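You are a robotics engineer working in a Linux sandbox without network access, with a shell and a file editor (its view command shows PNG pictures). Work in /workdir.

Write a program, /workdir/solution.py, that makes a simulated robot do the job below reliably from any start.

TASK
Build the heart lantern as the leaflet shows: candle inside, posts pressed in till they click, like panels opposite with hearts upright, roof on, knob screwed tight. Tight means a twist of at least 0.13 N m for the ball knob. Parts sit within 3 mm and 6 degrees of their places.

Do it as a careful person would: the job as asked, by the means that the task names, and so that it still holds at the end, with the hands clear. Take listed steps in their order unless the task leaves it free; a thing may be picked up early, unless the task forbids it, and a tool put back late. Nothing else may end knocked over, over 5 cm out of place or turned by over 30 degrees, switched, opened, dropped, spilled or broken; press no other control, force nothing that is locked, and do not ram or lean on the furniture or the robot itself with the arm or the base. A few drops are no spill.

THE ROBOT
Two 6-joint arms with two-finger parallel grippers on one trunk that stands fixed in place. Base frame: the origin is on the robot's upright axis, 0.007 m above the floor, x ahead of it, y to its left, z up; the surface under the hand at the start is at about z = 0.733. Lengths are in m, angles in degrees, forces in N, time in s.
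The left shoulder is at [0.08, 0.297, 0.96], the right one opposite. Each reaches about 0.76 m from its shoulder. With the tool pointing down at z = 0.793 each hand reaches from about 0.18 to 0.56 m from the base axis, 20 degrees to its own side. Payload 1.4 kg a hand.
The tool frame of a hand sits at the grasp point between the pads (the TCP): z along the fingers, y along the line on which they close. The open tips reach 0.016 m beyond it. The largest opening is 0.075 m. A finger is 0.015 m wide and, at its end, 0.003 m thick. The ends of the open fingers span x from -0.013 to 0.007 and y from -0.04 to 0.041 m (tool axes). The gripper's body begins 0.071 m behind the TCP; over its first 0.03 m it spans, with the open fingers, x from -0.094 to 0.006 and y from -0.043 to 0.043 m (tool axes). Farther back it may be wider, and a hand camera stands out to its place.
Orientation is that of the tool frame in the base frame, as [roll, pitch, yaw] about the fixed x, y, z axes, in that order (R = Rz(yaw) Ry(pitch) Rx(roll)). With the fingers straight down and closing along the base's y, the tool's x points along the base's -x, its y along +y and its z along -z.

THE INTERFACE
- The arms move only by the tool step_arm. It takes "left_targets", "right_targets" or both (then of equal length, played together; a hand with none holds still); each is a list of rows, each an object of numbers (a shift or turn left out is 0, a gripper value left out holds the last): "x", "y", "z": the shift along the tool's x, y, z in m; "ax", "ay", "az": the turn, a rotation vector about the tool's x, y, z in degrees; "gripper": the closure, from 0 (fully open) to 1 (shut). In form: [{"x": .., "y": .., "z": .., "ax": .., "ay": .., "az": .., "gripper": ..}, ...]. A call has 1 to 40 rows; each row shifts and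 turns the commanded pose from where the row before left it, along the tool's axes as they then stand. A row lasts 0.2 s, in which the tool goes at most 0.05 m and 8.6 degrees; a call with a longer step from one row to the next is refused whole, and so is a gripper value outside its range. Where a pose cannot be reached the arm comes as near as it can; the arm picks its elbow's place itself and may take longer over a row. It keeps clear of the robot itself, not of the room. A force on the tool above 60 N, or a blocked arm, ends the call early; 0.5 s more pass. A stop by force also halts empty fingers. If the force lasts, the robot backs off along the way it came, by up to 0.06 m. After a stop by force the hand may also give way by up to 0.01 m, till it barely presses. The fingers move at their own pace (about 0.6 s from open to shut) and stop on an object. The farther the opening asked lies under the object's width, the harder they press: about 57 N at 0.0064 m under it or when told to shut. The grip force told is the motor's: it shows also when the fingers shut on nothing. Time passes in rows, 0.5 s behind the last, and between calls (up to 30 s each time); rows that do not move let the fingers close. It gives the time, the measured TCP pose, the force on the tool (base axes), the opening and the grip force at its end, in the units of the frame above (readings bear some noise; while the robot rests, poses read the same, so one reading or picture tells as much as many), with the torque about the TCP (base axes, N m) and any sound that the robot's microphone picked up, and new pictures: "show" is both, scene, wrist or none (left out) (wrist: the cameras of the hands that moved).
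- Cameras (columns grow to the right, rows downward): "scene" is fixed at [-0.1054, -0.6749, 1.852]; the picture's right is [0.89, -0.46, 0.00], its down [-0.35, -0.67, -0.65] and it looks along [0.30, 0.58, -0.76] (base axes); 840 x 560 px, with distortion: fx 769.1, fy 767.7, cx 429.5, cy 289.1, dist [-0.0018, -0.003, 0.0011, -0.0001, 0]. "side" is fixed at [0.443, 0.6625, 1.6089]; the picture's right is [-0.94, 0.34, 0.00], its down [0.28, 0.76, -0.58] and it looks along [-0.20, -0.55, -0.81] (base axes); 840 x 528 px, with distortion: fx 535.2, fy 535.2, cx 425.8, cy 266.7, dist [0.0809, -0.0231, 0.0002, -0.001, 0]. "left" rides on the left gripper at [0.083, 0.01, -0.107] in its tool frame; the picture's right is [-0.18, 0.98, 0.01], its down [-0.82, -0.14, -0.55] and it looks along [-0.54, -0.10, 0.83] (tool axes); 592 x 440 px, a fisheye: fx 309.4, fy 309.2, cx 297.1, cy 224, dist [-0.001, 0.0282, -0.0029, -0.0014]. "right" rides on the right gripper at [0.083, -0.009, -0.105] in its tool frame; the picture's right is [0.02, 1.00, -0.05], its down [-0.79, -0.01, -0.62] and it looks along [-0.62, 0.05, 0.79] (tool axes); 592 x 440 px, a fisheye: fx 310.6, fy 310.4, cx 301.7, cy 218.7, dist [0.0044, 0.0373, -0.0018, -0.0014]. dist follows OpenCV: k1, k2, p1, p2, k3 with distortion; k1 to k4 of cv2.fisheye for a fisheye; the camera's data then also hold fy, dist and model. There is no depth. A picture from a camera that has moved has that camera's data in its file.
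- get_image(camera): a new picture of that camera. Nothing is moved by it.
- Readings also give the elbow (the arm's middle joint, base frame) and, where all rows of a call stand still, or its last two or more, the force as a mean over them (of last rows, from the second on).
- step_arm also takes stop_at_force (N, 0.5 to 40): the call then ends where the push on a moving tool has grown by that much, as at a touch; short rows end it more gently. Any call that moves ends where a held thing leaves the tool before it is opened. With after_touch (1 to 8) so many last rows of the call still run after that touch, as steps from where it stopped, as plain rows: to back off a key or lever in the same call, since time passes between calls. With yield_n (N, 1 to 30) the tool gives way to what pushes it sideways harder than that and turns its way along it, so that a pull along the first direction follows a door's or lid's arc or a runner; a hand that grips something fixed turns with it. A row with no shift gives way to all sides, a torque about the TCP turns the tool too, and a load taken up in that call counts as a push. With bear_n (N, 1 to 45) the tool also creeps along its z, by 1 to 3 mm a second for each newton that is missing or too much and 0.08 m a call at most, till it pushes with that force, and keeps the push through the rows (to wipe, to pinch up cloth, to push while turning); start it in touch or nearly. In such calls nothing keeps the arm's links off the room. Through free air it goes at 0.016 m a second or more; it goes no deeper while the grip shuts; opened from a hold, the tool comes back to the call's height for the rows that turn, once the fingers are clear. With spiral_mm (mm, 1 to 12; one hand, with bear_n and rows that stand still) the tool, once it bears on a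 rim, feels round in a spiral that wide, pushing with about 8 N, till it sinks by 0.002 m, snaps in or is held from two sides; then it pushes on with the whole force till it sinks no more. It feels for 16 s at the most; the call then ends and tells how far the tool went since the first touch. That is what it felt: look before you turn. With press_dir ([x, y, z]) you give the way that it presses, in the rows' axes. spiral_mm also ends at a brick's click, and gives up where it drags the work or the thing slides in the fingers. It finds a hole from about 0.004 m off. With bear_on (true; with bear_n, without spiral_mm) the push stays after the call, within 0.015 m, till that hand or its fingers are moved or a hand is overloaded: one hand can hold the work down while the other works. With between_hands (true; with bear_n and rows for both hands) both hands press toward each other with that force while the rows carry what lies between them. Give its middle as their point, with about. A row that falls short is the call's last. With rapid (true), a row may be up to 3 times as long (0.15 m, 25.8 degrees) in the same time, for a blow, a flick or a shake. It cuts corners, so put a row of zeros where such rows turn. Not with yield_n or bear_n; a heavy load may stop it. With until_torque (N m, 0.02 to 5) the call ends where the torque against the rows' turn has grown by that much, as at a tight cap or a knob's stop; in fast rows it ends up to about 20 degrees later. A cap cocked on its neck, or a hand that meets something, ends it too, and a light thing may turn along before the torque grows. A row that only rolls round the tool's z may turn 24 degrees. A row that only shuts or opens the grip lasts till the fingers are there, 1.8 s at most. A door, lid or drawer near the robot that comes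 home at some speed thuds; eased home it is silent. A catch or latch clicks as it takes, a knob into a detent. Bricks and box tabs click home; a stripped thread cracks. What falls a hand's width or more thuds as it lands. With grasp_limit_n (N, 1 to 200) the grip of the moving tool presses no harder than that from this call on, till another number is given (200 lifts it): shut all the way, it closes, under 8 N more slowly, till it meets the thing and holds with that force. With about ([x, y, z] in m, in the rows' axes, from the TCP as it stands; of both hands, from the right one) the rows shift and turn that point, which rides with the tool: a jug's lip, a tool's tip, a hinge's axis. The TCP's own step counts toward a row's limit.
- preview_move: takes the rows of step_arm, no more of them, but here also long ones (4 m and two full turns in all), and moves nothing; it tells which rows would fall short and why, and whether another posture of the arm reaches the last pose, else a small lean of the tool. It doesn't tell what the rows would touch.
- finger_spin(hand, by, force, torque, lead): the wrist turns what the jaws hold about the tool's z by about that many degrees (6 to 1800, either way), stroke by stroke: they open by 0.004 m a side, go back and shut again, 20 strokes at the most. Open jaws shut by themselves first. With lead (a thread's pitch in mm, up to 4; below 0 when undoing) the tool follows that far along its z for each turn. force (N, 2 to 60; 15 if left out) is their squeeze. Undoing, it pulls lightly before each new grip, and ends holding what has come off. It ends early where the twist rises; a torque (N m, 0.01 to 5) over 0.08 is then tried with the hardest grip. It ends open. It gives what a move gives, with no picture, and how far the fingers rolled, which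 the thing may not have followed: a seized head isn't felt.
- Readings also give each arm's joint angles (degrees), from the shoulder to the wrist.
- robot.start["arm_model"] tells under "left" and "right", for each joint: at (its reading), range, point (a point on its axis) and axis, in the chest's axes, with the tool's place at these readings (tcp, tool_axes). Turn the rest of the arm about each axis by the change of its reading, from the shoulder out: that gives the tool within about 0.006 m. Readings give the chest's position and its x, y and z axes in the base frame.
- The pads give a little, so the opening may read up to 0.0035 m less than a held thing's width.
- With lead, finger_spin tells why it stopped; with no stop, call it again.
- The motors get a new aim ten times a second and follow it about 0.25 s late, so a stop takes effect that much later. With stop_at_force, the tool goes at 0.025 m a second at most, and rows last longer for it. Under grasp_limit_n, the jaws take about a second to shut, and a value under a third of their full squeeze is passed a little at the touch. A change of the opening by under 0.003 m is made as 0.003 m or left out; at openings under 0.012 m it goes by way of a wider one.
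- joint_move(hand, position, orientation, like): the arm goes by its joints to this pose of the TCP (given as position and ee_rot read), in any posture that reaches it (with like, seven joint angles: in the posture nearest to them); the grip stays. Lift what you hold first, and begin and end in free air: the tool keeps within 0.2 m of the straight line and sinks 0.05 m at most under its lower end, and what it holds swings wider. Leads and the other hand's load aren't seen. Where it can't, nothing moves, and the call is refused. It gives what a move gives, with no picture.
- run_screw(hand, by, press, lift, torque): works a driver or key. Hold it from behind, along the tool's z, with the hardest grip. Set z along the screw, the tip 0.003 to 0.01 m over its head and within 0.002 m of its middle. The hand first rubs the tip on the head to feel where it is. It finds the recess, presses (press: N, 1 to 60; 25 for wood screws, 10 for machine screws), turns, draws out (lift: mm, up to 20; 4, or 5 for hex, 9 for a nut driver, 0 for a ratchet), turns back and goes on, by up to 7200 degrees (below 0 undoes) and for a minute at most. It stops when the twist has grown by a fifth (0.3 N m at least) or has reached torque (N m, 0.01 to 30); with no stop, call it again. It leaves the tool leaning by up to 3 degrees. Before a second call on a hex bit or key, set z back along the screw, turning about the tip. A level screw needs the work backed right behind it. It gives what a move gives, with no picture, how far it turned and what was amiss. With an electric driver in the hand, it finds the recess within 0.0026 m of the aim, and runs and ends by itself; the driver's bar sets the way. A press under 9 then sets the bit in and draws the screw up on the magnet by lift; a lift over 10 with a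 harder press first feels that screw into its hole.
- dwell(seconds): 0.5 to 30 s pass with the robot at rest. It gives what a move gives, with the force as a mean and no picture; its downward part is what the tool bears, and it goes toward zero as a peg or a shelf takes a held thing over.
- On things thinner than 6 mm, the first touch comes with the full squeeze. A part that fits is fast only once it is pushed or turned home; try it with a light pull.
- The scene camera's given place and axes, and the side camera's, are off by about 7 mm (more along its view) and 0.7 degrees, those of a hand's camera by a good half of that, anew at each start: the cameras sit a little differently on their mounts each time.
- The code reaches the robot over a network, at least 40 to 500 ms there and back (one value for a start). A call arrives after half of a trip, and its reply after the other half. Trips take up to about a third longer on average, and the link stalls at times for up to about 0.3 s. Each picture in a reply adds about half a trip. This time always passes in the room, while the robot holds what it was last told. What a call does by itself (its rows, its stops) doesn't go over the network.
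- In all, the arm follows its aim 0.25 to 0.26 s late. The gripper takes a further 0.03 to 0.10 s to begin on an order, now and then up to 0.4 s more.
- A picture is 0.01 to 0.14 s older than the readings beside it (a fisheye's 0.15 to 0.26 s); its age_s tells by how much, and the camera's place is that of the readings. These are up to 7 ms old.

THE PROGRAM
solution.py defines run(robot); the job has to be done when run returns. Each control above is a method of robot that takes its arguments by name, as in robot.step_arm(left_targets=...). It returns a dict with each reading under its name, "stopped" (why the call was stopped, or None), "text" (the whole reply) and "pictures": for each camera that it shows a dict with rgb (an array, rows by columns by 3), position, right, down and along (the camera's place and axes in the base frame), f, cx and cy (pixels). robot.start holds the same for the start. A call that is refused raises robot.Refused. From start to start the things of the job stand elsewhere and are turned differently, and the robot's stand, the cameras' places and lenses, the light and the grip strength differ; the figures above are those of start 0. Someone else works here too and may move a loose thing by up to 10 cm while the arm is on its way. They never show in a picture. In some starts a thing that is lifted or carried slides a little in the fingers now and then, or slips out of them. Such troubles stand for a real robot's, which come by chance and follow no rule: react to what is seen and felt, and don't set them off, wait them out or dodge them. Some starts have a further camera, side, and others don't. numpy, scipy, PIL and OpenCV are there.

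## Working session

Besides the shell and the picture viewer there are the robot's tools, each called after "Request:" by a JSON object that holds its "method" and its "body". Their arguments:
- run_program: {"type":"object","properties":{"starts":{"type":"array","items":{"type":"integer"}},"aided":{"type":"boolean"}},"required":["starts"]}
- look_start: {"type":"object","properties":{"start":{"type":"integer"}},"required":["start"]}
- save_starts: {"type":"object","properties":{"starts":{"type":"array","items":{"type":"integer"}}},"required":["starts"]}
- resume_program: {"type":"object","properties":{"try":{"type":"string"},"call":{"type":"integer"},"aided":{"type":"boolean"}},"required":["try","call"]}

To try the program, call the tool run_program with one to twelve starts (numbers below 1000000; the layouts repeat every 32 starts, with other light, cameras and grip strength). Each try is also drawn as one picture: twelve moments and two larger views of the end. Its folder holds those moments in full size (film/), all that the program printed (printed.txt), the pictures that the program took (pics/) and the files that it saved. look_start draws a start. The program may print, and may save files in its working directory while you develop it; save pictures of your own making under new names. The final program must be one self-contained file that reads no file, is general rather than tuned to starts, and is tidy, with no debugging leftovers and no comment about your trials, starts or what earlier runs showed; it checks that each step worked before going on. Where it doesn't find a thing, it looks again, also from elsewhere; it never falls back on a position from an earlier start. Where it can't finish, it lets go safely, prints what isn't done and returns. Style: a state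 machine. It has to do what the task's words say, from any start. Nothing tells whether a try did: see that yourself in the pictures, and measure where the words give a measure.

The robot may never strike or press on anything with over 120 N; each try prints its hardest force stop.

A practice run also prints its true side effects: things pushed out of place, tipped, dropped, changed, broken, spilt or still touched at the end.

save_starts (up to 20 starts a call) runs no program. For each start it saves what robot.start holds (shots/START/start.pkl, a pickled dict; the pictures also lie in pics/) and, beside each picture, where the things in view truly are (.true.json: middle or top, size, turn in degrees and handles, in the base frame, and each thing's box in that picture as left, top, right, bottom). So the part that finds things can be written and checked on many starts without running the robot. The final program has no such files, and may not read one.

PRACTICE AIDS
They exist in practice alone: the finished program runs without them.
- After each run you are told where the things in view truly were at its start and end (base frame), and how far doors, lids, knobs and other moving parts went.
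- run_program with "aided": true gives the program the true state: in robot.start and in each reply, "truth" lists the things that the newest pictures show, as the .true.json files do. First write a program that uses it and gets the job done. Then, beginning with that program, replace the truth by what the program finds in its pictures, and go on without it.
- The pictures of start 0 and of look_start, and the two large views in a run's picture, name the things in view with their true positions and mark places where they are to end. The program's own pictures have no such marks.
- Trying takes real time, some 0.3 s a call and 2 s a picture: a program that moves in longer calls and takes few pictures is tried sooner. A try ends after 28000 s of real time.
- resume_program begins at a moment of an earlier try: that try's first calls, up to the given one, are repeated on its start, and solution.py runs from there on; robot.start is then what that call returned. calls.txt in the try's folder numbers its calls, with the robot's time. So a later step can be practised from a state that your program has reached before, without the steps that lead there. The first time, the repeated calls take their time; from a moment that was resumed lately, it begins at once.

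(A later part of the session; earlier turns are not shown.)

```bash
cd /workdir && cat src/50_world.py
```

```text
# ---------------------------------------------------------------- what is known

KIT = (BASE, CANDLE, *[POST] * 4, *PANELS * 2, ROOF, KNOB, POST_RACK, PANEL_RACK)
TABLE = grid(np.arange(0.13, 0.76, 0.005), np.arange(-0.66, 0.66, 0.005), (0,))
PLATFORM = Box(pose(), (-0.1, -0.41, 0.79), (0.164, 0.41, 0.868))
TORSO = [Box(PLATFORM.frame, -PLATFORM.half, PLATFORM.half, pad=2 * MM), Box(pose(), (-0.11, -0.06, 0.8), (0.02, 0.06, 1.7)),
         *(Box(pose((0.08, y, 0)), (0, 0, 0.87), (0.015, 0, 1.06), pad=0.05) for y in (0.297, -0.297))]
ROUGH_LEVEL = 0.748
RECOGNISED = 0.35  # the least likeness of a part that is found
DOUBTFUL, CONFIRMED, SURE = 0.45, 0.55, 0.85  # shares of a part's edges that lie on edges in the pictures


class Part:
    """A thing of the kit. Its pose counts from its holder (an arm's tool, the base or a rack), if any."""

    def __init__(self, shape, columns):
        self.shape, self.columns = shape, columns
        self.forget()

    def forget(self):
        self.pose = self.holder = self.seat = None
        self.axis = Z  # the ball knob looks the same however it has rolled; this is its axis within its pose
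        self.fast = self.shape not in (POST, KNOB)  # a post has yet to click, the knob to be tightened

    def clicked(self):
        return self.shape is POST and self.fast


class Moment:
    """Pictures, and how both arms stood when they were taken."""

    def __init__(self, arms, pictures):
        self.pictures = pictures
        self.angles = {arm: arm.angles for arm in arms}
        self.gaps = {arm: arm.gap for arm in arms}
        self.play = {arm: np.zeros(6) for arm in arms}


class World:
    """One joint estimate of the kit's scale, the arms' errors and the parts' poses."""

    def __init__(self, arms):
        self.arms = arms
        count = len(ERROR_MEAN)
        self.columns = {arm: slice(1 + k * count, 1 + (k + 1) * count) for k, arm in enumerate(arms)}
        first = 1 + 2 * count
        self.parts = [Part(shape, slice(first + 6 * k, first + 6 * k + 6)) for k, shape in enumerate(KIT)]
        self.base = self.parts[0]
        self.scale = 1.0
        self.errors = {arm: ERROR_MEAN.copy() for arm in arms}
        self.first_doubt = np.diag(np.r_[0.06, ERROR_SIZE, ERROR_SIZE, np.full(6 * len(KIT), 0.01)] ** 2)
        self.doubt = self.first_doubt.copy()
        self.level = ROUGH_LEVEL
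        self.board = None
        self.fences = []
        self.surveyed = False

    def known(self):
        return [part for part in self.parts if part.pose is not None]

    def kind(self, *shapes):
        return [part for part in self.parts if part.shape in shapes]

    def rack(self, part):
        """The rack for this kind of part, if there is one and it has been found."""
        return next((rack for rack in self.known() if rack.shape is RACKS.get(part.shape)), None)

    def assembly(self, carrier):
        """The shape of a part together with all that stand on it."""
        shape = copy.deepcopy(carrier.shape)
        for part in self.known():
            if part.holder is carrier:
                shape.include(part.shape, part.pose / (1, 1, 1, self.scale * MM))
        return shape

    def locate(self, place):
        return place.frame if place.seat is None else self.base.pose @ place.frame

    def hand(self, arm, moment=None):
        angles, play = (moment.angles[arm], moment.play[arm]) if moment else (arm.angles, arm.play)
        return arm.true_pose(angles, self.errors[arm], play)

    def place(self, part, moment=None):
        if part.holder in self.arms:
            return self.hand(part.holder, moment) @ part.pose
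        return part.holder.pose @ part.pose if part.holder else part.pose

    def reading_for(self, arm, tool, rounds=3):
        """What the arm has to read for its tool to be truly there."""
        reading = tool
        for _ in range(rounds):
            angles = arm.solve(reading)[0]
            reading = tool @ inverse(arm.true_pose(angles, self.errors[arm], arm.play)) @ arm.forward(angles)
        return reading

    def load(self, arm):
        """The part that the arm holds, or None."""
        return next((part for part in self.parts if part.holder is arm), None)

    def command_for(self, arm, reading, force=0.0):
        """The command under which the soft arm carries its load at this reading and presses down with the force."""
        angles, part = arm.solve(reading)[0], self.load(arm)
        heights = arm.true_pose(angles[..., None, :] + np.eye(7, 6) * 0.01, self.errors[arm])[..., 2, 3]
        sag = (heights[..., 6:] - heights[..., :6]) / (0.01 * DEG) / STIFFNESS
        force = np.asarray(force)[..., None] - (part.shape.weight * self.scale ** 3 if part else 0)
        return reading @ inverse(arm.forward(angles)) @ arm.forward(angles + force * sag)

    def put(self, part, frame, steps, holder=None):
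        """Takes a part to be at this pose, whatever was known of it."""
        part.pose, part.holder = frame, holder
        self.doubt[part.columns] = self.doubt[:, part.columns] = 0
        self.loosen(part, steps)

    def loosen(self, part, steps):
        self.doubt[part.columns, part.columns] += steps @ steps.T + 1e-10 * np.eye(6)

    def part_boxes(self, part, frame):
        size = self.scale * MM
        return [Box(frame, *np.multiply(solid, size), part.shape.pad * size) for solid in part.shape.solids]

    def blockers(self, moment, but=None):
        boxes = [PLATFORM]
        for arm in self.arms:
            boxes += arm.boxes(moment.angles[arm], self.hand(arm, moment), moment.gaps[arm])
        for part in self.known():
            if but is None or but not in (part, part.holder):
                boxes += self.part_boxes(part, self.place(part, moment))
        return boxes

    def views(self, moments, but=None):
        """The moments' pictures, each with its camera's pose and the depth to all known things but one."""
        for moment in moments:
            boxes = self.blockers(moment, but)
            for picture in moment.pictures:
                picture.camera = self.hand(picture.arm, moment) @ picture.arm.mount
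                picture.block(boxes)
        return [picture for moment in moments for picture in moment.pictures]

    def fit(self, moments, reaches=(6, 4, 3, 2, 2), hints=None):
        """Updates the estimate so that the parts' edges fall on those in the pictures.

        Each round looks for edges within its reach, in pixels. With hints (for each picture,
        a pose in its camera's axes) the base is drawn toward those instead.
        Returns for each part the share of its visible edges that agree with the pictures (1 if it is hidden).
        """
        size = len(self.doubt)
        prior = block_diag(np.linalg.inv(self.doubt), np.diag(np.tile(JOINT_PLAY ** -2.0, 2 * len(moments))))
        plays = {key: slice(size + 6 * k, size + 6 * k + 6)
                 for k, key in enumerate(itertools.product(moments, self.arms))}
        moved = np.r_[np.zeros(size), np.concatenate([moment.play[arm] for moment, arm in plays])]
        for reach in reaches:
            curvature, pull = prior.copy(), -prior @ moved
            hits = {part: [] for part in self.parts}
            for moment in moments:
                holders = {arm: self.hand_rates(arm, moment, plays[moment, arm], len(moved)) for arm in self.arms}
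                holders[None] = pose(), 0
                holders.update({part: (part.pose, lever(part.pose[:3, 3]) @ np.eye(len(moved))[part.columns])
                                for part in self.known() if part.shape in CARRIERS})
                for part, rates, misses, weights, chain, agree in self.evidence(moment, holders, reach, hints):
                    curvature += chain.T @ (rates.T * weights @ rates) @ chain
                    pull += chain.T @ (rates.T @ (weights * misses))
                    hits[part].extend(agree)
            step = np.linalg.solve(curvature, pull)
            moved += step
            self.scale += step[0]
            for arm in self.arms:
                self.errors[arm] = self.errors[arm] + step[self.columns[arm]]
            for part in self.known():
                part.pose = nudged(part.pose, step[part.columns])
            for (moment, arm), columns in plays.items():
                moment.play[arm] = moved[columns].copy()
        self.doubt = np.linalg.inv(curvature)[:size, :size]
        self.doubt = (self.doubt + self.doubt.T) / 2
        for part in self.parts:
            if part.holder in hits:
                hits[part.holder] += hits[part]
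        self.hits = hits
        return {part: np.mean(agree) if len(agree) >= 10 else 1 for part, agree in hits.items()}

    def hand_rates(self, arm, moment, play_columns, width):
        """The hand's pose, and its step about the base frame's origin for each unknown."""
        trials = self.errors[arm] + np.r_[np.zeros((1, len(ERROR_MEAN))), np.eye(len(ERROR_MEAN)) * 1e-5]
        tools = arm.true_pose(moment.angles[arm], trials, moment.play[arm])
        rates = np.zeros((6, width))
        rates[:, self.columns[arm]] = lever(tools[0, :3, 3]) @ offset(tools[0], tools[1:]).T / 1e-5
        rates[:, play_columns] = rates[:, self.columns[arm]][:, :6]
        return tools[0], rates

    def visible(self, moment, picture):
        """For each part in sight: which of its edges show, and their points and directions in the camera's axes."""
        camera, lens, parts = self.hand(picture.arm, moment) @ picture.arm.mount, picture.lens, self.known()
        outlines = [outline(part.shape.edges, self.scale, inverse(camera) @ self.place(part, moment)) for part in parts]
        points = np.concatenate([points for points, _, _ in outlines])
        free = free_depth(self.blockers(moment), camera[:3, 3], rotate(camera, unit(points))) > length(points) - 2 * MM
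        free = np.split(free & lens.shows(points, lens.pixels(points)), np.cumsum([len(part.shape.edges) for part in parts]))
        for part, (points, directions, facing), seen in zip(parts, outlines, free):
            seen = seen & facing
            if seen.sum() >= 6:
                yield part, seen, points[seen].astype(float), directions[seen]

    def align(self, moment):
        """Tries each arm's joints a little off their readings, till its picture roughly fits the things on the table."""
        for picture in moment.pictures:
            arm, plays = picture.arm, moment.play[picture.arm][None]
            camera = self.hand(arm, moment) @ arm.mount
            edges = np.vstack([np.zeros((0, 6))] + [np.c_[carry(camera, points), rotate(camera, directions)]
                                                    for part, _, points, directions in self.visible(moment, picture)
                                                    if part.holder not in self.arms])
            if len(edges) < 40:
                continue
            edges = np.float32(edges[::len(edges) // 200 + 1])
            for count in range(5):
                plays = np.r_[plays, np.resize(plays, (150, 6)) + RANDOM.standard_normal((150, 6)) * 0.35 * 0.65 ** count]
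                inward = np.float32(inverse(arm.true_pose(moment.angles[arm], self.errors[arm], plays) @ arm.mount))
                match, seen = picture.edge_match(carry(inward, edges[:, :3]), rotate(inward, edges[:, 3:]))
                scores = (match * seen).sum(1) / (seen.sum(1) + 1) - 0.1 * length(plays)
                plays = plays[np.argsort(-scores)[:8]]
            if scores.max() > 0.4:
                moment.play[arm] = plays[0]
            picture.aligned = scores.max(), length(plays[0])

    def evidence(self, moment, holders, reach, hints):
        """For each part in each picture: its edges' misses, and how they hang on the unknowns."""
        for picture in moment.pictures:
            tool, camera_rates = holders[picture.arm]
            camera, lens = tool @ picture.arm.mount, picture.lens
            for part, seen, points, directions in self.visible(moment, picture):
                parent, parent_rates = holders[part.holder]
                frame = parent @ part.pose
                pixels = lens.pixels(points)
                normals = unit(lens.pixels(points + directions * 1e-4) - pixels)[:, ::-1] * (-1, 1)
                slopes = np.stack([((lens.pixels(points + axis * 1e-5) - pixels) * normals).sum(1) / 1e-5
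                                   for axis in camera[:3, :3]], 1)
                if hints:
                    hinted = lens.pixels(outline(part.shape.edges, 1, hints[picture])[0][seen])
                    misses, contrast = ((hinted - pixels) * normals).sum(1), 4
                else:
                    misses, contrast = picture.nearest_edges(pixels, normals, reach)
                weights = (np.minimum(contrast / 10, 1) ** 2 / (1 + (4 * misses / reach) ** 2)
                           / (0.4 ** 2 + (0.4 * MM * length(slopes)) ** 2))
                arms = rotate(frame, part.shape.edges[seen, :3] * MM)
                growth = (carry(camera, points) - frame[:3, 3]) / self.scale
                rates = np.c_[slopes, np.cross(frame[:3, 3] + arms * self.scale, slopes), (growth * slopes).sum(1)]
                chain = np.r_[parent_rates - camera_rates, np.eye(1, camera_rates.shape[1])]
                chain[:6, part.columns] = lever(frame[:3, 3]) @ np.kron(np.eye(2), parent[:3, :3])
                yield part, rates, misses, weights, chain, (np.abs(misses) < 0.6 + 0.2 * MM * length(slopes)) & (contrast > 2.5)

    def saved(self, moment):
        return self.scale, dict(self.errors), self.doubt.copy(), dict(moment.play), [part.pose for part in self.parts]

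    def restore(self, saved, moment):
        self.scale, self.errors, self.doubt, moment.play, poses = map(copy.copy, saved)
        for part, frame in zip(self.parts, poses):
            part.pose = frame

    def update(self, moment, watched):
        """Takes in new pictures; watched gives, for the parts that matter now, how they may have moved.

        Returns those of them that are not there.
        """
        for arm in self.arms:
            self.doubt[self.columns[arm], self.columns[arm]] += np.diag((0.01 * ERROR_SIZE) ** 2)
        for part in self.known():
            self.loosen(part, watched.get(part, spread((0.2, 0.2, 0.05), (0.01, 0.01, 0.1))))
        self.align(moment)
        before = self.saved(moment)
        agreement = self.fit([moment])
        missing = []
        for part, steps in watched.items():
            part.score = agreement[part], 0
            present = agreement[part] > SURE
            for width in (4, 12):
                if present:
                    break
                frame, fitted = self.place(part, moment), self.saved(moment)
                parent = frame @ inverse(part.pose)
                other, score = search(self.assembly(part), self.scale, frame[None],
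                                      width * np.kron(np.eye(2), parent[:3, :3]) @ steps,
                                      self.views([moment], but=part), rounds=6 + width // 3)
                self.restore(before, moment)
                part.pose = inverse(parent) @ other
                self.loosen(part, width / 2 * steps)
                jumped = self.saved(moment)
                second = self.fit([moment], (4, 3, 2, 2))
                part.score = agreement[part], second[part], score, width
                if second[part] > agreement[part] + 0.05:
                    before, agreement = jumped, second
                else:
                    self.restore(fitted, moment)
                present = agreement[part] > DOUBTFUL and (part.shape in CARRIERS or score > RECOGNISED - 0.1)
            if not present:
                missing.append(part)
        if missing:
            self.restore(before, moment)
        for arm in self.arms:
            arm.play = moment.play[arm]
        if self.base.holder is None:
            self.level = self.base.pose[2, 3]
        return missing

    def calibrate(self, moments):
        """Finds the base in each picture by itself, and from that the arms' errors."""
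        found = {}
        for moment in moments:
            picture, = self.views([moment])
            frame = detect(BASE, 1, TABLE + Z * self.level, [picture], tilt=1.5)[0]
            steps = spread(1.5, 1.5)
            steps[:3, 2] = (frame[:3, 3] - picture.camera[:3, 3]) * 0.04
            frame, score = search(BASE, 1, frame[None], steps, [picture])
            if score > RECOGNISED:
                found[moment] = frame
        if len(found) < 4:
            raise Setback("the base is not in sight")
        frames = np.array(list(found.values()))
        middle = frames[length(frames[:, None, :2, 3] - frames[:, :2, 3]).sum(1).argmin()]
        hints = {}
        for moment, frame in found.items():
            if length(frame[:2, 3] - middle[:2, 3]) < 0.08:
                frame = frame @ turned(Z, 90 * np.round((heading(middle) - heading(frame)) / 90))
                hints[moment.pictures[0]] = inverse(moment.pictures[0].camera) @ frame
        moments = [moment for moment in found if moment.pictures[0] in hints]
        self.put(self.base, pose((*middle[:2, 3], self.level)) @ turned(Z, heading(middle)),
                 spread((40, 40, 10), (0, 0, 10)))
        doubt = self.doubt.copy()
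        self.fit(moments, (400, 100, 30, 10, 10), hints)
        self.doubt = doubt.copy()
        self.fit(moments, (8, 5, 3, 2))
        self.doubt = doubt
        self.level = self.base.pose[2, 3]

    def confirm(self, moments):
        """Forgets the parts that new pictures do not show where they were."""
        for moment in moments:
            self.align(moment)
        for part in self.known():
            if part.holder is None:
                self.loosen(part, spread((2, 2, 0.3), (part.shape.wobble, part.shape.wobble, 1.5)))
        before = self.saved(moments[0])
        agreement = self.fit(moments)
        self.restore(before, moments[0])
        say('CONFIRM', *[f'{p.shape.name[:2]}{"*" * (p.holder is self.base)}{agreement[p] * 100:.0f}' for p in self.known()])
        if self.base.pose is None or (agreement[self.base] < DOUBTFUL and self.base.holder is None):
            self.find_base(moments)
            agreement.update({part: 1 for part in self.parts if part.holder is self.base})
        gone = [part for part in self.parts[1:]
                if part.holder not in self.arms and agreement[part] < (CONFIRMED if part.seat is None else DOUBTFUL / 2)]
        for part in self.parts:
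            if part in gone or part.holder in gone:
                part.forget()

    def find_base(self, moments):
        """Finds the base anew, with all that is built on it."""
        base, shape = self.base, self.assembly(self.base)
        pictures = self.views(moments, but=base)
        found = [detect(shape, self.scale, TABLE + Z * self.level, pictures)]
        if base.pose is not None:
            frame, score = search(shape, self.scale, base.pose[None], spread((8, 8, 1), (0, 0, 4)), pictures, rounds=9)
            found.append((frame, score + 0.02))
        frame, score = max(found, key=lambda pair: pair[1])
        say('BASE', [round(s, 2) for f, s in found], base.pose is not None and mmdeg(offset(base.pose, frame)))
        self.put(base, frame, spread(3, (0.1, 0.1, 2)))

    def find_on_base(self, part, moments, places):
        """Looks for a part in these places and on its way down into them."""
        seeds = np.concatenate([raised(self.locate(place), np.arange(0, place.depth + 6 * MM, 3 * MM)) for place in places])
        turns = part.shape is not KNOB
        frame, score = search(part.shape, self.scale, seeds, spread(2, 3 * turns), self.views(moments))
        say('ONBASE', round(score, 2))
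        if score > RECOGNISED:
            self.put(part, inverse(self.base.pose) @ frame, spread(2, 2 * turns), self.base)

    def find(self, part, moments, spots):
        """Looks for a part that stands loose on one of the spots."""
        spots = spots + Z * (self.level + 8 * MM * (part.shape in RACKS))
        others = [self.part_boxes(other, self.place(other))[0] for other in self.known()
                  if {part.shape, other.shape}.isdisjoint(RACKS.values())]
        for box in others:
            spots = spots[box.distance(spots + Z * 10 * MM) > 8 * MM]
        frame, score = detect(part.shape, self.scale, spots, self.views(moments))
        part.score = score
        foot = frame[None, :3, 3] + Z * 10 * MM
        if score > RECOGNISED - 0.1 * (part.shape in CARRIERS) and all(box.distance(foot) > 3 * MM for box in others):
            tilt = 2.5 * part.shape.wobble
            self.put(part, frame, spread(4, (tilt, tilt, 4)))

    def find_hole(self, knob, moments):
        """Takes the held knob's axis from where its hole is seen, or else from where it may be hidden."""
        votes = 0.01 * WAYS[:, :3, 2] @ knob.axis
        for moment in moments:
            for picture in self.views([moment], but=knob):
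                frame, score = search(KNOB, self.scale, self.place(knob, moment)[None], spread(3, 0), [picture])
                votes += hole_votes(self.scale, frame, picture) * (score > RECOGNISED)
                say('   ball', picture.arm.name, round(score, 2), mmdeg(offset(self.place(knob, moment), frame))[:3], hole_votes(self.scale, frame, picture).max().round(2))
        say('HOLE', knob.axis, WAYS[votes.argmax(), :3, 2], lean(WAYS[votes.argmax()]).round(), votes.max().round(2))
        knob.axis = WAYS[votes.argmax(), :3, 2]

    def find_board(self, moments):
        """The board that the kit lies on, as a flat box whose x points away from the robot."""
        blue = evidence_at("board", TABLE + Z * self.level, self.views(moments)) > 0.5
        mask = np.uint8(blue | (length(TABLE - self.place(self.base)[:3, 3] * (1, 1, 0)) < BASE_HALF * MM))
        mask = cv2.morphologyEx(mask.reshape(len(np.unique(TABLE[:, 0])), -1), cv2.MORPH_OPEN, np.ones((4, 4)))
        middle, size, angle = cv2.minAreaRect(np.float32(TABLE[mask.ravel() > 0, :2]))
        quarters = round(angle / 90)
        half = np.r_[np.roll(size, quarters), 0] / 2
        self.board = Box(pose((*middle, self.level)) @ turned(Z, angle - 90 * quarters), -half, half)

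    def find_loose(self, moments):
        """Finds the board and every part whose place is not known."""
        self.find_board(moments)
        near = TABLE[self.board.distance(TABLE + Z * self.level) < 0.04]
        for spots, part in itertools.product((near, TABLE), self.parts):
            if part.pose is None:
                self.find(part, moments, spots)
        self.fit(moments, (6, 5, 4, 3, 2, 2))
        loose = [part for part in self.known() if part.holder is None]
        far = max([self.board.half[0]] + [(self.board.inward @ part.pose)[0, 3] for part in loose]) + 0.06
        self.fences = [Box(self.board.frame @ pose(X * far) @ turned(Y, 36), (0, -0.6, 0), (0.3, 0.6, 0.33))]
        for part in loose:
            self.settle(part, part.pose)
        self.surveyed = True

    def settle(self, part, frame):
        """Takes a part to stand at this pose: on the table, or in its rack and then moving with that."""
        rack, tilt = self.rack(part), part.shape.wobble
        if rack and self.part_boxes(rack, rack.pose)[0].distance(frame[None, :3, 3]) < 4 * MM:
            self.put(part, inverse(rack.pose) @ frame, spread(1, (tilt, tilt, 2)), rack)
        elif part.holder:
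            self.put(part, frame, spread(1, (tilt, tilt, 1)))
        if part is self.base:
            self.level = frame[2, 3]


def calibrate_camera(arm, pictures):
    """Takes the camera's place on the hand, and its white balance, from the wide open fingers."""
    picture = Picture(arm, np.mean([picture.rgb for picture in pictures], 0).astype(np.uint8))
    steps = spread(3, 0.2, arm.mount[:3, 3])
    frame = search(FINGERS, 1, pose(grid(*[np.arange(-9, 10, 1.5) * MM] * 3)), steps / 4, [picture])[0]

    def pixels(numbers, ahead=0.0):
        points = (FINGERS.edges[:, :3] + FINGERS.edges[:, 3:6] * ahead) * MM
        return arm.lens.pixels(carry(inverse(arm.mount) @ nudged(pose(), steps @ numbers), points))

    numbers = np.linalg.solve(steps, offset(pose(), frame))
    for reach in (4, 3, 2, 2):
        here = pixels(numbers)
        normals = unit(pixels(numbers, 0.1) - here)[:, ::-1] * (-1, 1)
        misses, contrast = picture.nearest_edges(here, normals, reach)
        weights = 3 * np.minimum(contrast / 10, 1) ** 2 / (1 + (4 * misses / reach) ** 2)
        rates = np.array([((pixels(numbers + step) - here) * normals).sum(1) / 0.01 for step in np.eye(6) * 0.01])
        numbers += np.linalg.solve(rates * weights @ rates.T + np.eye(6), rates @ (weights * misses) - numbers)
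    arm.mount = inverse(nudged(pose(), steps @ numbers)) @ arm.mount
    backs = grid((8,), (-48, -45, -42, 42, 45, 48), np.arange(-54, -34, 3)) * MM
    arm.lens.white = np.median(picture.sample(picture.tint, carry(inverse(arm.mount), backs))[0], 0)[:2]
```

```bash
cd /workdir && cat src/65_plan.py
```

```text
# ---------------------------------------------------------------- planning

ORDER = ((CANDLE,), (POST,), PANELS, (ROOF,), (KNOB,))
HOVER = 0.025
WALL_TOP = BASE_TOP - TENON + POST_TOP
FIRST_STROKE = 60  # degrees by which the knob is turned onto its thread before it is let go
HOPELESS = -10.0  # the merit of a step that cannot be made; an easy one has about 0
DETOUR = 1.2  # the merit that setting a thing down on the way has to gain


class Handling:
    """How a kind of part is held and where it goes, in mm.

    grip: the height on the part at which the pads hold it; pad: the x and z of that point in tool
    axes; width: what the fingers close on; slack: how much wider they open; hover: how far over its
    grasp the hand is clear of the part; clear: the lift that frees it from where it stands;
    tilts: how far the hand may lean on it, back and forward; seat: its first place in the base;
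    count: its places, each a quarter turn on; depth: how far it slides into them; foot: the half
    size of what enters first; push: the force in N with which it may have to be pressed there;
    shortfalls: by how much less the fingers may reach over it where room is scarce.
    """

    def __init__(self, grip, pad, width, slack, hover, clear, tilts, seat=(0, 0, 0), count=1, depth=0, foot=(0, 0),
                 push=0, shortfalls=(0,)):
        self.grip, self.width, self.slack, self.hover, self.clear = grip, width, slack, hover, clear
        self.seat, self.count, self.depth, self.foot, self.push = seat, count, depth, foot, push
        self.tilts, self.shortfalls = grid(np.arange(tilts[0], tilts[1] + 1, 5), shortfalls).T
        self.pads = (np.outer(pad[0], X) + np.outer(pad[1] + self.shortfalls, Z)) * MM

    def opening(self, scale):
        return min((self.width * scale + self.slack) * MM, FULL_GAP)


HANDLING = {
    BASE: Handling(RING_TOP - 1.5, (0.5, 13), 2 * RING_RADIUS, 20, 35, 20, (-15, 35), foot=(BASE_HALF, BASE_HALF)),
    CANDLE: Handling(42, (-3, 3), 44, 16, 68, 25, (-180, 175), (0, 0, BASE_TOP + 1), 1, 6, (16, 16),
                     shortfalls=(0, 10, 18)),
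    POST: Handling(118, (-1, 0), 20, 18, 45, 30, (-120, 120), (SOCKET_SPAN, SOCKET_SPAN, BASE_TOP - TENON), 4, TENON,
                   (6, 6), push=21),
    PINK_PANEL: Handling(106, (0, 0), 4, 12, 42, 40, (-60, 60), (0, SOCKET_SPAN, BASE_TOP), 4, WALL_TOP - BASE_TOP,
                         (44, 2), shortfalls=(0, 8)),
    ROOF: Handling(54, (-2, 6), 36, 22, 45, 25, (-20, 45), (0, 0, WALL_TOP - SKIRT), 1, SKIRT, (66, 66)),
    KNOB: Handling(KNOB_MIDDLE, (-2.5, 7.5), 30, 18, 42, 25, (-180, 175), (0, 0, WALL_TOP - SKIRT + THREAD_TOP), 1,
                   STUD_TOP - THREAD_TOP, (8, 8)),
}
HANDLING[GREY_PANEL] = HANDLING[PINK_PANEL]
# A knob that has rolled is set down with the hand leaning otherwise than when it was taken.
ROLLING = copy.copy(HANDLING[KNOB])
# A post that slides in the pads before it clicks is held with its top against the palm.
PALM_TILTS = np.arange(5, 46, 5) * DEG
PALM = Handling(POST_TOP, (-8 - 36 * np.tan(PALM_TILTS), 10 * np.sin(PALM_TILTS) - 63), 20, 20, 95, 0, (5, 45), push=51)


def like_turns(shape):
    """The turns about a part's axis that leave it looking the same."""
    return turned(Z, np.arange(0, 360, shape.period or 15))


class Place:
    """Where a part is to go: a numbered seat (its pose counts from the base), or a spot on the table."""

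    def __init__(self, frame, depth=0.0, seat=None):
        self.frame, self.depth, self.seat = frame, depth, seat


class Step:
    """One part's way to a place; grasp is the tool's pose on the part."""

    def __init__(self, world, part, arm, grasp, place, merit, handling):
        self.world, self.part, self.arm, self.handling = world, part, arm, handling
        self.grasp, self.place, self.merit = grasp, place, merit
        self.width, self.opening = handling.width * world.scale * MM, handling.opening(world.scale)
        self.hover, self.clear = handling.hover * MM, (handling.clear + handling.depth * (part.holder is world.base)) * MM
        self.corners = grid((1, -1), (1, -1), (0,)) * (*handling.foot, 0) * world.scale * MM

    def source(self, height=0.0):
        """The tool's pose this high over its grasp. A post is turned square to its socket, where it would jam askew."""
        part = self.part
        skew = (heading(part.pose) + 45) % 90 - 45 if part.shape is POST and part.holder else 0
        return withdrawn(self.world.place(part) @ turned(Z, -skew) @ self.grasp, height)

    def goal(self, height=0.0):
        """The part's pose when it is this high over its place."""
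        return raised(self.world.locate(self.place), height)

    def tool(self, height=0.0):
        """The tool's pose that takes the held part there."""
        return self.goal(height) @ inverse(self.part.pose)


class Planner:
    """Chooses arms, grasps and places that can be reached with room to spare."""

    def __init__(self, world, mover):
        self.world, self.mover = world, mover

    def grasps(self, part, handling):
        """The tool's poses on a part, by turn and tilt. A part that is held keeps its grasp."""
        grasps = pose(Z * handling.grip * self.world.scale * MM) @ pointing(0, handling.tilts) @ pose(-handling.pads)
        if part.holder in self.world.arms and handling is HANDLING[part.shape]:
            grasps[:] = inverse(part.pose)
        return like_turns(part.shape)[:, None] @ grasps

    def ease(self, part, frame, rise=0.0, boxes=(), handling=None):
        """By arm, turn and tilt: how easily a hand holds the part at this pose, and gets clear above it."""
        world, handling = self.world, handling or HANDLING[part.shape]
        grasps = self.grasps(part, handling)
        tools, middle = (frame @ grasps).reshape(-1, 4, 4), (frame @ pose(Z * handling.grip * MM))[:3, 3]
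        boxes = self.mover.obstacles(but=[part]) + list(boxes)
        eases = np.full((2, len(tools)), HOPELESS)
        for ease, arm in zip(eases, world.arms):
            balls = arm.hand_balls(handling.opening(world.scale))
            balls = balls[balls[:, 2] < handling.pads[0, 2] - 8 * MM] if part.shape in (BASE, KNOB) else balls
            alive = np.flatnonzero((lean(tools) > 115) & (arm.solve(tools)[1] > -12))
            ease[alive] = 0
            for tool in self.mover.unreached:
                ease[alive] -= 1.5 * (length(offset(tool, tools) * (25, 25, 5, 6, 6, 6))[alive] < 1)
            for height in (max(handling.hover * MM, rise + HOVER), 0):
                if len(alive):
                    lifted = withdrawn(tools[alive], height)
                    angles, margins = arm.solve(world.reading_for(arm, lifted, rounds=1))
                    room, within = np.full(len(alive), -1.0), margins > 2
                    room[within] = self.mover.room(arm, angles[within], balls, boxes, lifted[within])
                    here = (-np.maximum(1 - margins / 12, 0) ** 2 - 2 * np.maximum(1 - room / 0.012, 0) ** 2
                            - 4 * (room < MM))
                    hidden = PLATFORM.depth(middle, (lifted @ arm.mount)[:, :3, 3] - middle) < 1
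                    ease[alive] = np.where(room > -SLACK, np.minimum(ease[alive], here) - 0.4 * hidden, HOPELESS)
                    alive = alive[room > -SLACK]
        return eases.reshape(2, *grasps.shape[:2])

    def pick_ease(self, part, boxes=()):
        """The same where the part is now."""
        world, handling = self.world, HANDLING[part.shape]
        if part.holder not in world.arms:
            return self.ease(part, world.place(part), handling.depth * MM * (part.holder is world.base), boxes)
        eases = np.full((2, *self.grasps(part, handling).shape[:2]), HOPELESS)
        eases[world.arms.index(part.holder), 0] = 0
        return eases

    def place_ease(self, part, place, boxes=(), handling=None):
        """The same at a place, with the turning or pressing that is to be done there."""
        frame, handling = self.world.locate(place), handling or HANDLING[part.shape]
        eases = self.ease(part, frame, place.depth, boxes, handling)
        if place.seat is not None and part.shape is KNOB:
            strokes = np.minimum.accumulate([np.roll(eases, count, 1) for count in range(10)])
            return strokes[FIRST_STROKE // 15] + 0.1 * strokes.mean(0)
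        if place.seat is not None and handling.push:
            tools = frame @ self.grasps(part, handling)
            for arm, ease in zip(self.world.arms, eases):
                alive = ease > HOPELESS
                for share in (0.55, 0.7, 0.85, 1) if alive.any() else ():
                    ease[alive] -= 0.015 * handling.push * ~self.mover.bearable(arm, tools[alive], share * handling.push)
            if handling is not PALM:
                eases += 2 * max(self.place_ease(part, Place(place.frame, 0, place.seat), boxes, PALM).max(), -3)
        return eases

    def step(self, part, pick, place, ease, handling=None):
        """The best step for a part, given how easily it is picked and how easily it is placed."""
        handling = handling or HANDLING[part.shape]
        merits = pick.max(1) + ease.max(1) - np.minimum(((handling.tilts - 15) / 60) ** 2, 1) - handling.shortfalls / 25
        side, tilt = np.unravel_index(merits.argmax(), merits.shape)
        first, second = pick[side, :, tilt].argmax(), ease[side, :, tilt].argmax()
        place = Place(place.frame @ like_turns(part.shape)[second - first], place.depth, place.seat)
        return Step(self.world, part, self.world.arms[side], self.grasps(part, handling)[first, tilt], place,
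                    max(merits.max(), HOPELESS), handling)

    def palm_step(self, post):
        place = Place(post.pose, 0, post.seat)
        ease = self.place_ease(post, place, handling=PALM) - (PALM.tilts / 50) ** 2
        step = self.step(post, ease, place, ease, PALM)
        if step.merit == HOPELESS:
            raise Setback("no arm can press the post with its palm")
        say('PLAN palm', step.arm.name, 'seat', place.seat, 'tilt', round(180 - lean(step.grasp)), round(step.merit, 2))
        return step

    def seats(self, shape):
        handling, size = HANDLING[shape], self.world.scale * MM
        return [Place(turned(Z, 90 * seat) @ pose(np.multiply(handling.seat, size)), handling.depth * size, seat)
                for seat in range(handling.count)]

    def free_seats(self, parts):
        return [place for place in self.seats(parts[0].shape) if all(part.seat != place.seat for part in parts)]

    def schemes(self, parts, picks, crowded=False):
        """Each way to share out the free seats among the loose parts, like parts opposite, as a list of steps.

        If crowded, each seat is rated as if it were the last one to be filled.
        """
        world, places, steps = self.world, self.free_seats(parts), {}
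        loose = [part for part in parts if part.seat is None]
        for place in places:
            boxes = [box for other in places if crowded and other is not place
                     for box in world.part_boxes(loose[0], world.locate(other))]
            ease = self.place_ease(loose[0], place, boxes)
            steps.update({(part, place.seat): self.step(part, picks[part], place, ease) for part in loose})
        for seats in itertools.permutations(place.seat for place in places):
            shapes = {part.seat: part.shape for part in parts} | {seat: part.shape for part, seat in zip(loose, seats)}
            if all(shapes[seat] is shapes[(seat + 2) % len(parts)] for seat in seats):
                yield [steps[pair] for pair in zip(loose, seats)]

    def free_spots(self, parts, radius, count, boxes=()):
        """Spots on the board near the robot, some way apart, with this much room from the boxes and all other parts."""
        world = self.world
        spots = TABLE + Z * world.level
        inside = world.board.half[:2] - np.abs(carry(world.board.inward, spots)[:, :2])
        spots = spots[(inside.min(1) > radius) & (spots[:, 0] > 0.2 + radius)]
        boxes = [*boxes] + [world.part_boxes(other, world.place(other))[0] for other in world.known() if other not in parts]
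        room = np.min([box.distance(spots * (1, 1, 0) + Z * box.frame[2, 3]) for box in boxes], 0) - radius
        spots, room = spots[room > 0.025], room[room > 0.025]
        chosen = []
        for spot in spots[np.argsort(length(spots[:, :2] - (0.35, 0.05)) - 2 * np.minimum(room, 0.07))]:
            if len(chosen) < count and all(length(spot - other) > 0.06 for other in chosen):
                chosen.append(spot)
        return chosen

    def prospects(self, picks):
        """The summed merit of all steps, with the base where it is now taken to be."""
        total = 0
        for shapes in ORDER:
            parts = self.world.kind(*shapes)
            if parts[0] not in picks:
                continue
            merit = max(sum(step.merit for step in scheme) for scheme in self.schemes(parts, picks, crowded=POST in shapes))
            if len(parts) == 1 and merit < -DETOUR:
                merit = max(merit, self.place_ease(parts[0], self.seats(shapes[0])[0]).max() - DETOUR)
            total += merit
        return total

    def base_step(self):
        """A step that takes the empty base to where it is much easier to build on, or None. The knob may have to give way."""
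        world, base, (knob,) = self.world, self.world.base, self.world.kind(KNOB)
        picks = {part: self.pick_ease(part) for part in world.known() if part.shape in HANDLING}
        best, best_merit = None, self.prospects(picks) + 2 * DETOUR
        say('PROSPECTS', round(best_merit - 2 * DETOUR, 1))
        radius, poses = 1.2 * BASE_HALF * world.scale * MM, (base.pose, knob.pose)
        spots = [(spot, 0) for spot in self.free_spots([base], radius, 5)]
        spots += [(spot, 2 * DETOUR) for spot in self.free_spots([base, knob], radius, 2)]
        for (spot, cost), yaw in itertools.product(spots, (0, 22.5, 45, 67.5)):
            if best_merit < -DETOUR - cost:
                place = Place(pose(spot) @ turned(Z, yaw))
                base.pose, knob.pose = place.frame, None
                step = self.step(base, picks[base], place, self.place_ease(base, place))
                merit = 3 * step.merit + self.prospects(picks) - cost
                if merit > best_merit:
                    best, best_merit = step, merit
        base.pose, knob.pose = poses
        say('   best', round(best_merit, 1))
        return best

    def slots(self, part):
        """The places in the rack for this kind of part."""
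        rack, size = self.world.rack(part), self.world.scale * MM
        if rack is None:
            return []
        pitch, floor, depth = (60, 9, TENON) if part.shape is POST else (55, 8, 20)
        frames = rack.pose @ pose(grid(np.arange(-1.5, 2) * pitch, (0,), (floor,)) * size) @ turned(Z, 90)
        return [Place(frame, depth * size) for frame in frames]

    def urgency(self, part):
        """First comes a part that is held, then one astray on the base, then a panel that a jolt would topple."""
        if part.holder in (*self.world.arms, self.world.base):
            return 100 if part.holder is self.world.base else 200
        frame = self.world.place(part)
        return 2 * (part.shape in PANELS and all(length((slot.frame - frame)[:3, 3]) > 0.015 for slot in self.slots(part)))

    def resting_places(self, part, boxes=()):
        """Where a part can be set down to be taken anew."""
        if part.shape in RACKS:
            others = [other for other in self.world.known() if other not in (part, self.world.rack(part))]
            return [slot for slot in self.slots(part)
                    if all(length((slot.frame - self.world.place(other))[:3, 3]) > 0.02 for other in others)]
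        radius = 0.095 if part.shape in (BASE, ROOF) else 0.035
        return [Place(pose(spot) @ turned(Z, yaw)) for spot in self.free_spots([part], radius, 8, boxes)
                for yaw in range(0, part.shape.period or 1, 30)]

    def detour(self, part, seat, least_merit, boxes=()):
        """The best step to a resting place from which the part gets to its seat, if both together have that merit."""
        loose = Part(part.shape, None) if part.holder in self.world.arms else part
        best, pick, final = None, self.pick_ease(part), self.place_ease(loose, seat)
        for place in self.resting_places(part, boxes):
            step = self.step(part, pick, place, self.place_ease(part, place, boxes))
            merit = step.merit + self.step(loose, self.place_ease(loose, place, boxes), place, final).merit
            if merit > least_merit:
                best, least_merit = step, merit
        return best

    def opening_step(self, base_may_move):
        """A step that readies the table before the building begins, or None.

        The base goes to a better spot if there is one, and before that the roof or the knob comes
        out of a corner that the lantern would close off.
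        """
        world, size = self.world, self.world.scale * MM
        base_step = self.base_step() if base_may_move else None
        stand = base_step.goal() if base_step else world.base.pose
        lantern = [Box(stand, np.multiply((-70, -70, 0), size), np.multiply((70, 70, WALL_TOP), size), 0.015)]
        for part in world.kind(ROOF, KNOB):
            seat, = self.seats(part.shape)
            if part.pose is not None:
                in_the_way = base_step and lantern[0].distance(world.place(part)[None, :3, 3]) < 0.01
                later = HOPELESS if in_the_way else self.pick_ease(part, lantern).max()
                step = later < -DETOUR and self.detour(part, Place(stand @ seat.frame), later + DETOUR / 2, lantern)
                if step or in_the_way:
                    step and say('PLAN', part.shape.name, step.arm.name, 'seat', None, 'tilt', round(180 - lean(step.grasp)), round(step.merit, 2))
                    return step
            lantern += world.part_boxes(part, stand @ seat.frame)
        return base_step

    def parking_step(self, part):
        """A step that sets a held part down out of the way, or None."""
        steps = [self.step(part, self.pick_ease(part), place, self.place_ease(part, place))
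                 for place in self.resting_places(part)]
        return max((step for step in steps if step.merit > HOPELESS), key=lambda step: step.merit, default=None)

    def righting_step(self, knob):
        """A step that sets a rolled knob down with its hole turned as far toward the table as the hand can lean."""
        pick, grasps, holds = self.pick_ease(knob), self.grasps(knob, HANDLING[KNOB]), self.grasps(knob, ROLLING)
        leans = np.arccos(np.clip(knob.axis @ grasps[..., :3, :3] @ holds[0, :, 2, :3].T, -1, 1)) / DEG
        steps = []
        for place in self.resting_places(knob):
            ease = self.place_ease(knob, place, handling=ROLLING)
            merits = pick[..., None] + ease.max(1)[:, None, None] - leans / 30 + 10 * np.mean(ease > -1) - 1
            side, turn, first, last = np.unravel_index(merits.argmax(), merits.shape)
            frame = raised(place.frame, MM) @ holds[ease[side, :, last].argmax(), last] @ inverse(grasps[turn, first])
            steps.append(Step(self.world, knob, self.world.arms[side], grasps[turn, first], Place(frame), merits.max(),
                              HANDLING[KNOB]))
        best = max(steps, key=lambda step: step.merit, default=None)
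        if best is None or best.merit <= HOPELESS:
            raise Setback("no arm can turn the knob upright")
        say('RIGHTING', best.arm.name, best.goal()[:2, 3], 'tilt', round(180 - lean(best.grasp)), round(180 - lean(best.goal() @ best.grasp)), rotate(best.goal(), knob.axis), round(best.merit, 2))
        return best

    def stroke(self, knob):
        """The arm, and the tool's poses on the knob, for the longest easy clockwise stroke."""
        ease, tilts = self.ease(knob, self.world.place(knob)), HANDLING[KNOB].tilts
        runs = np.minimum.accumulate([np.roll(ease, count, 1) for count in range(13)])
        merits = runs + np.log(np.arange(13) + 0.01)[:, None, None, None] - np.abs(tilts - 11) / 10
        count, side, first, tilt = np.unravel_index(merits.argmax(), merits.shape)
        say('STROKE', side, 15 * count, tilts[tilt], runs[count, side, first, tilt])
        return self.world.arms[side], self.grasps(knob, HANDLING[KNOB])[first, tilt], 15 * count

    def next_step(self, parts):
        """The easiest next step for parts of one kind, such that the others can follow."""
        if parts[0].axis[2] < np.cos(15 * DEG):
            return self.righting_step(*parts)
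        world, options = self.world, []
        picks = late_picks = {part: self.pick_ease(part) for part in parts if part.seat is None}
        if len(picks) > 1:
            boxes = [box for place in self.free_seats(parts) for box in world.part_boxes(parts[0], world.locate(place))]
            late_picks = {part: picks[part] if part.holder is world.base else self.pick_ease(part, boxes) for part in picks}
        for now, last in zip(self.schemes(parts, picks), self.schemes(parts, late_picks, crowded=len(picks) > 1)):
            total = sum(step.merit for step in now + last)
            options += [(total + step.merit - late.merit + self.urgency(step.part)
                         + HOPELESS * (step.merit == HOPELESS), step) for step, late in zip(now, last)]
        best = max(options, key=lambda option: option[0])[1]
        part = best.part
        if best.merit < -DETOUR:
            best = self.detour(part, best.place, best.merit + DETOUR) or best
        if best.merit == HOPELESS:
            raise Setback(f"no arm can bring the {part.shape.name} to its place")
        say('PLAN', part.shape.name, best.arm.name, 'seat', best.place.seat, 'tilt', round(180 - lean(best.grasp)), round(best.merit, 2))
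        return best
```

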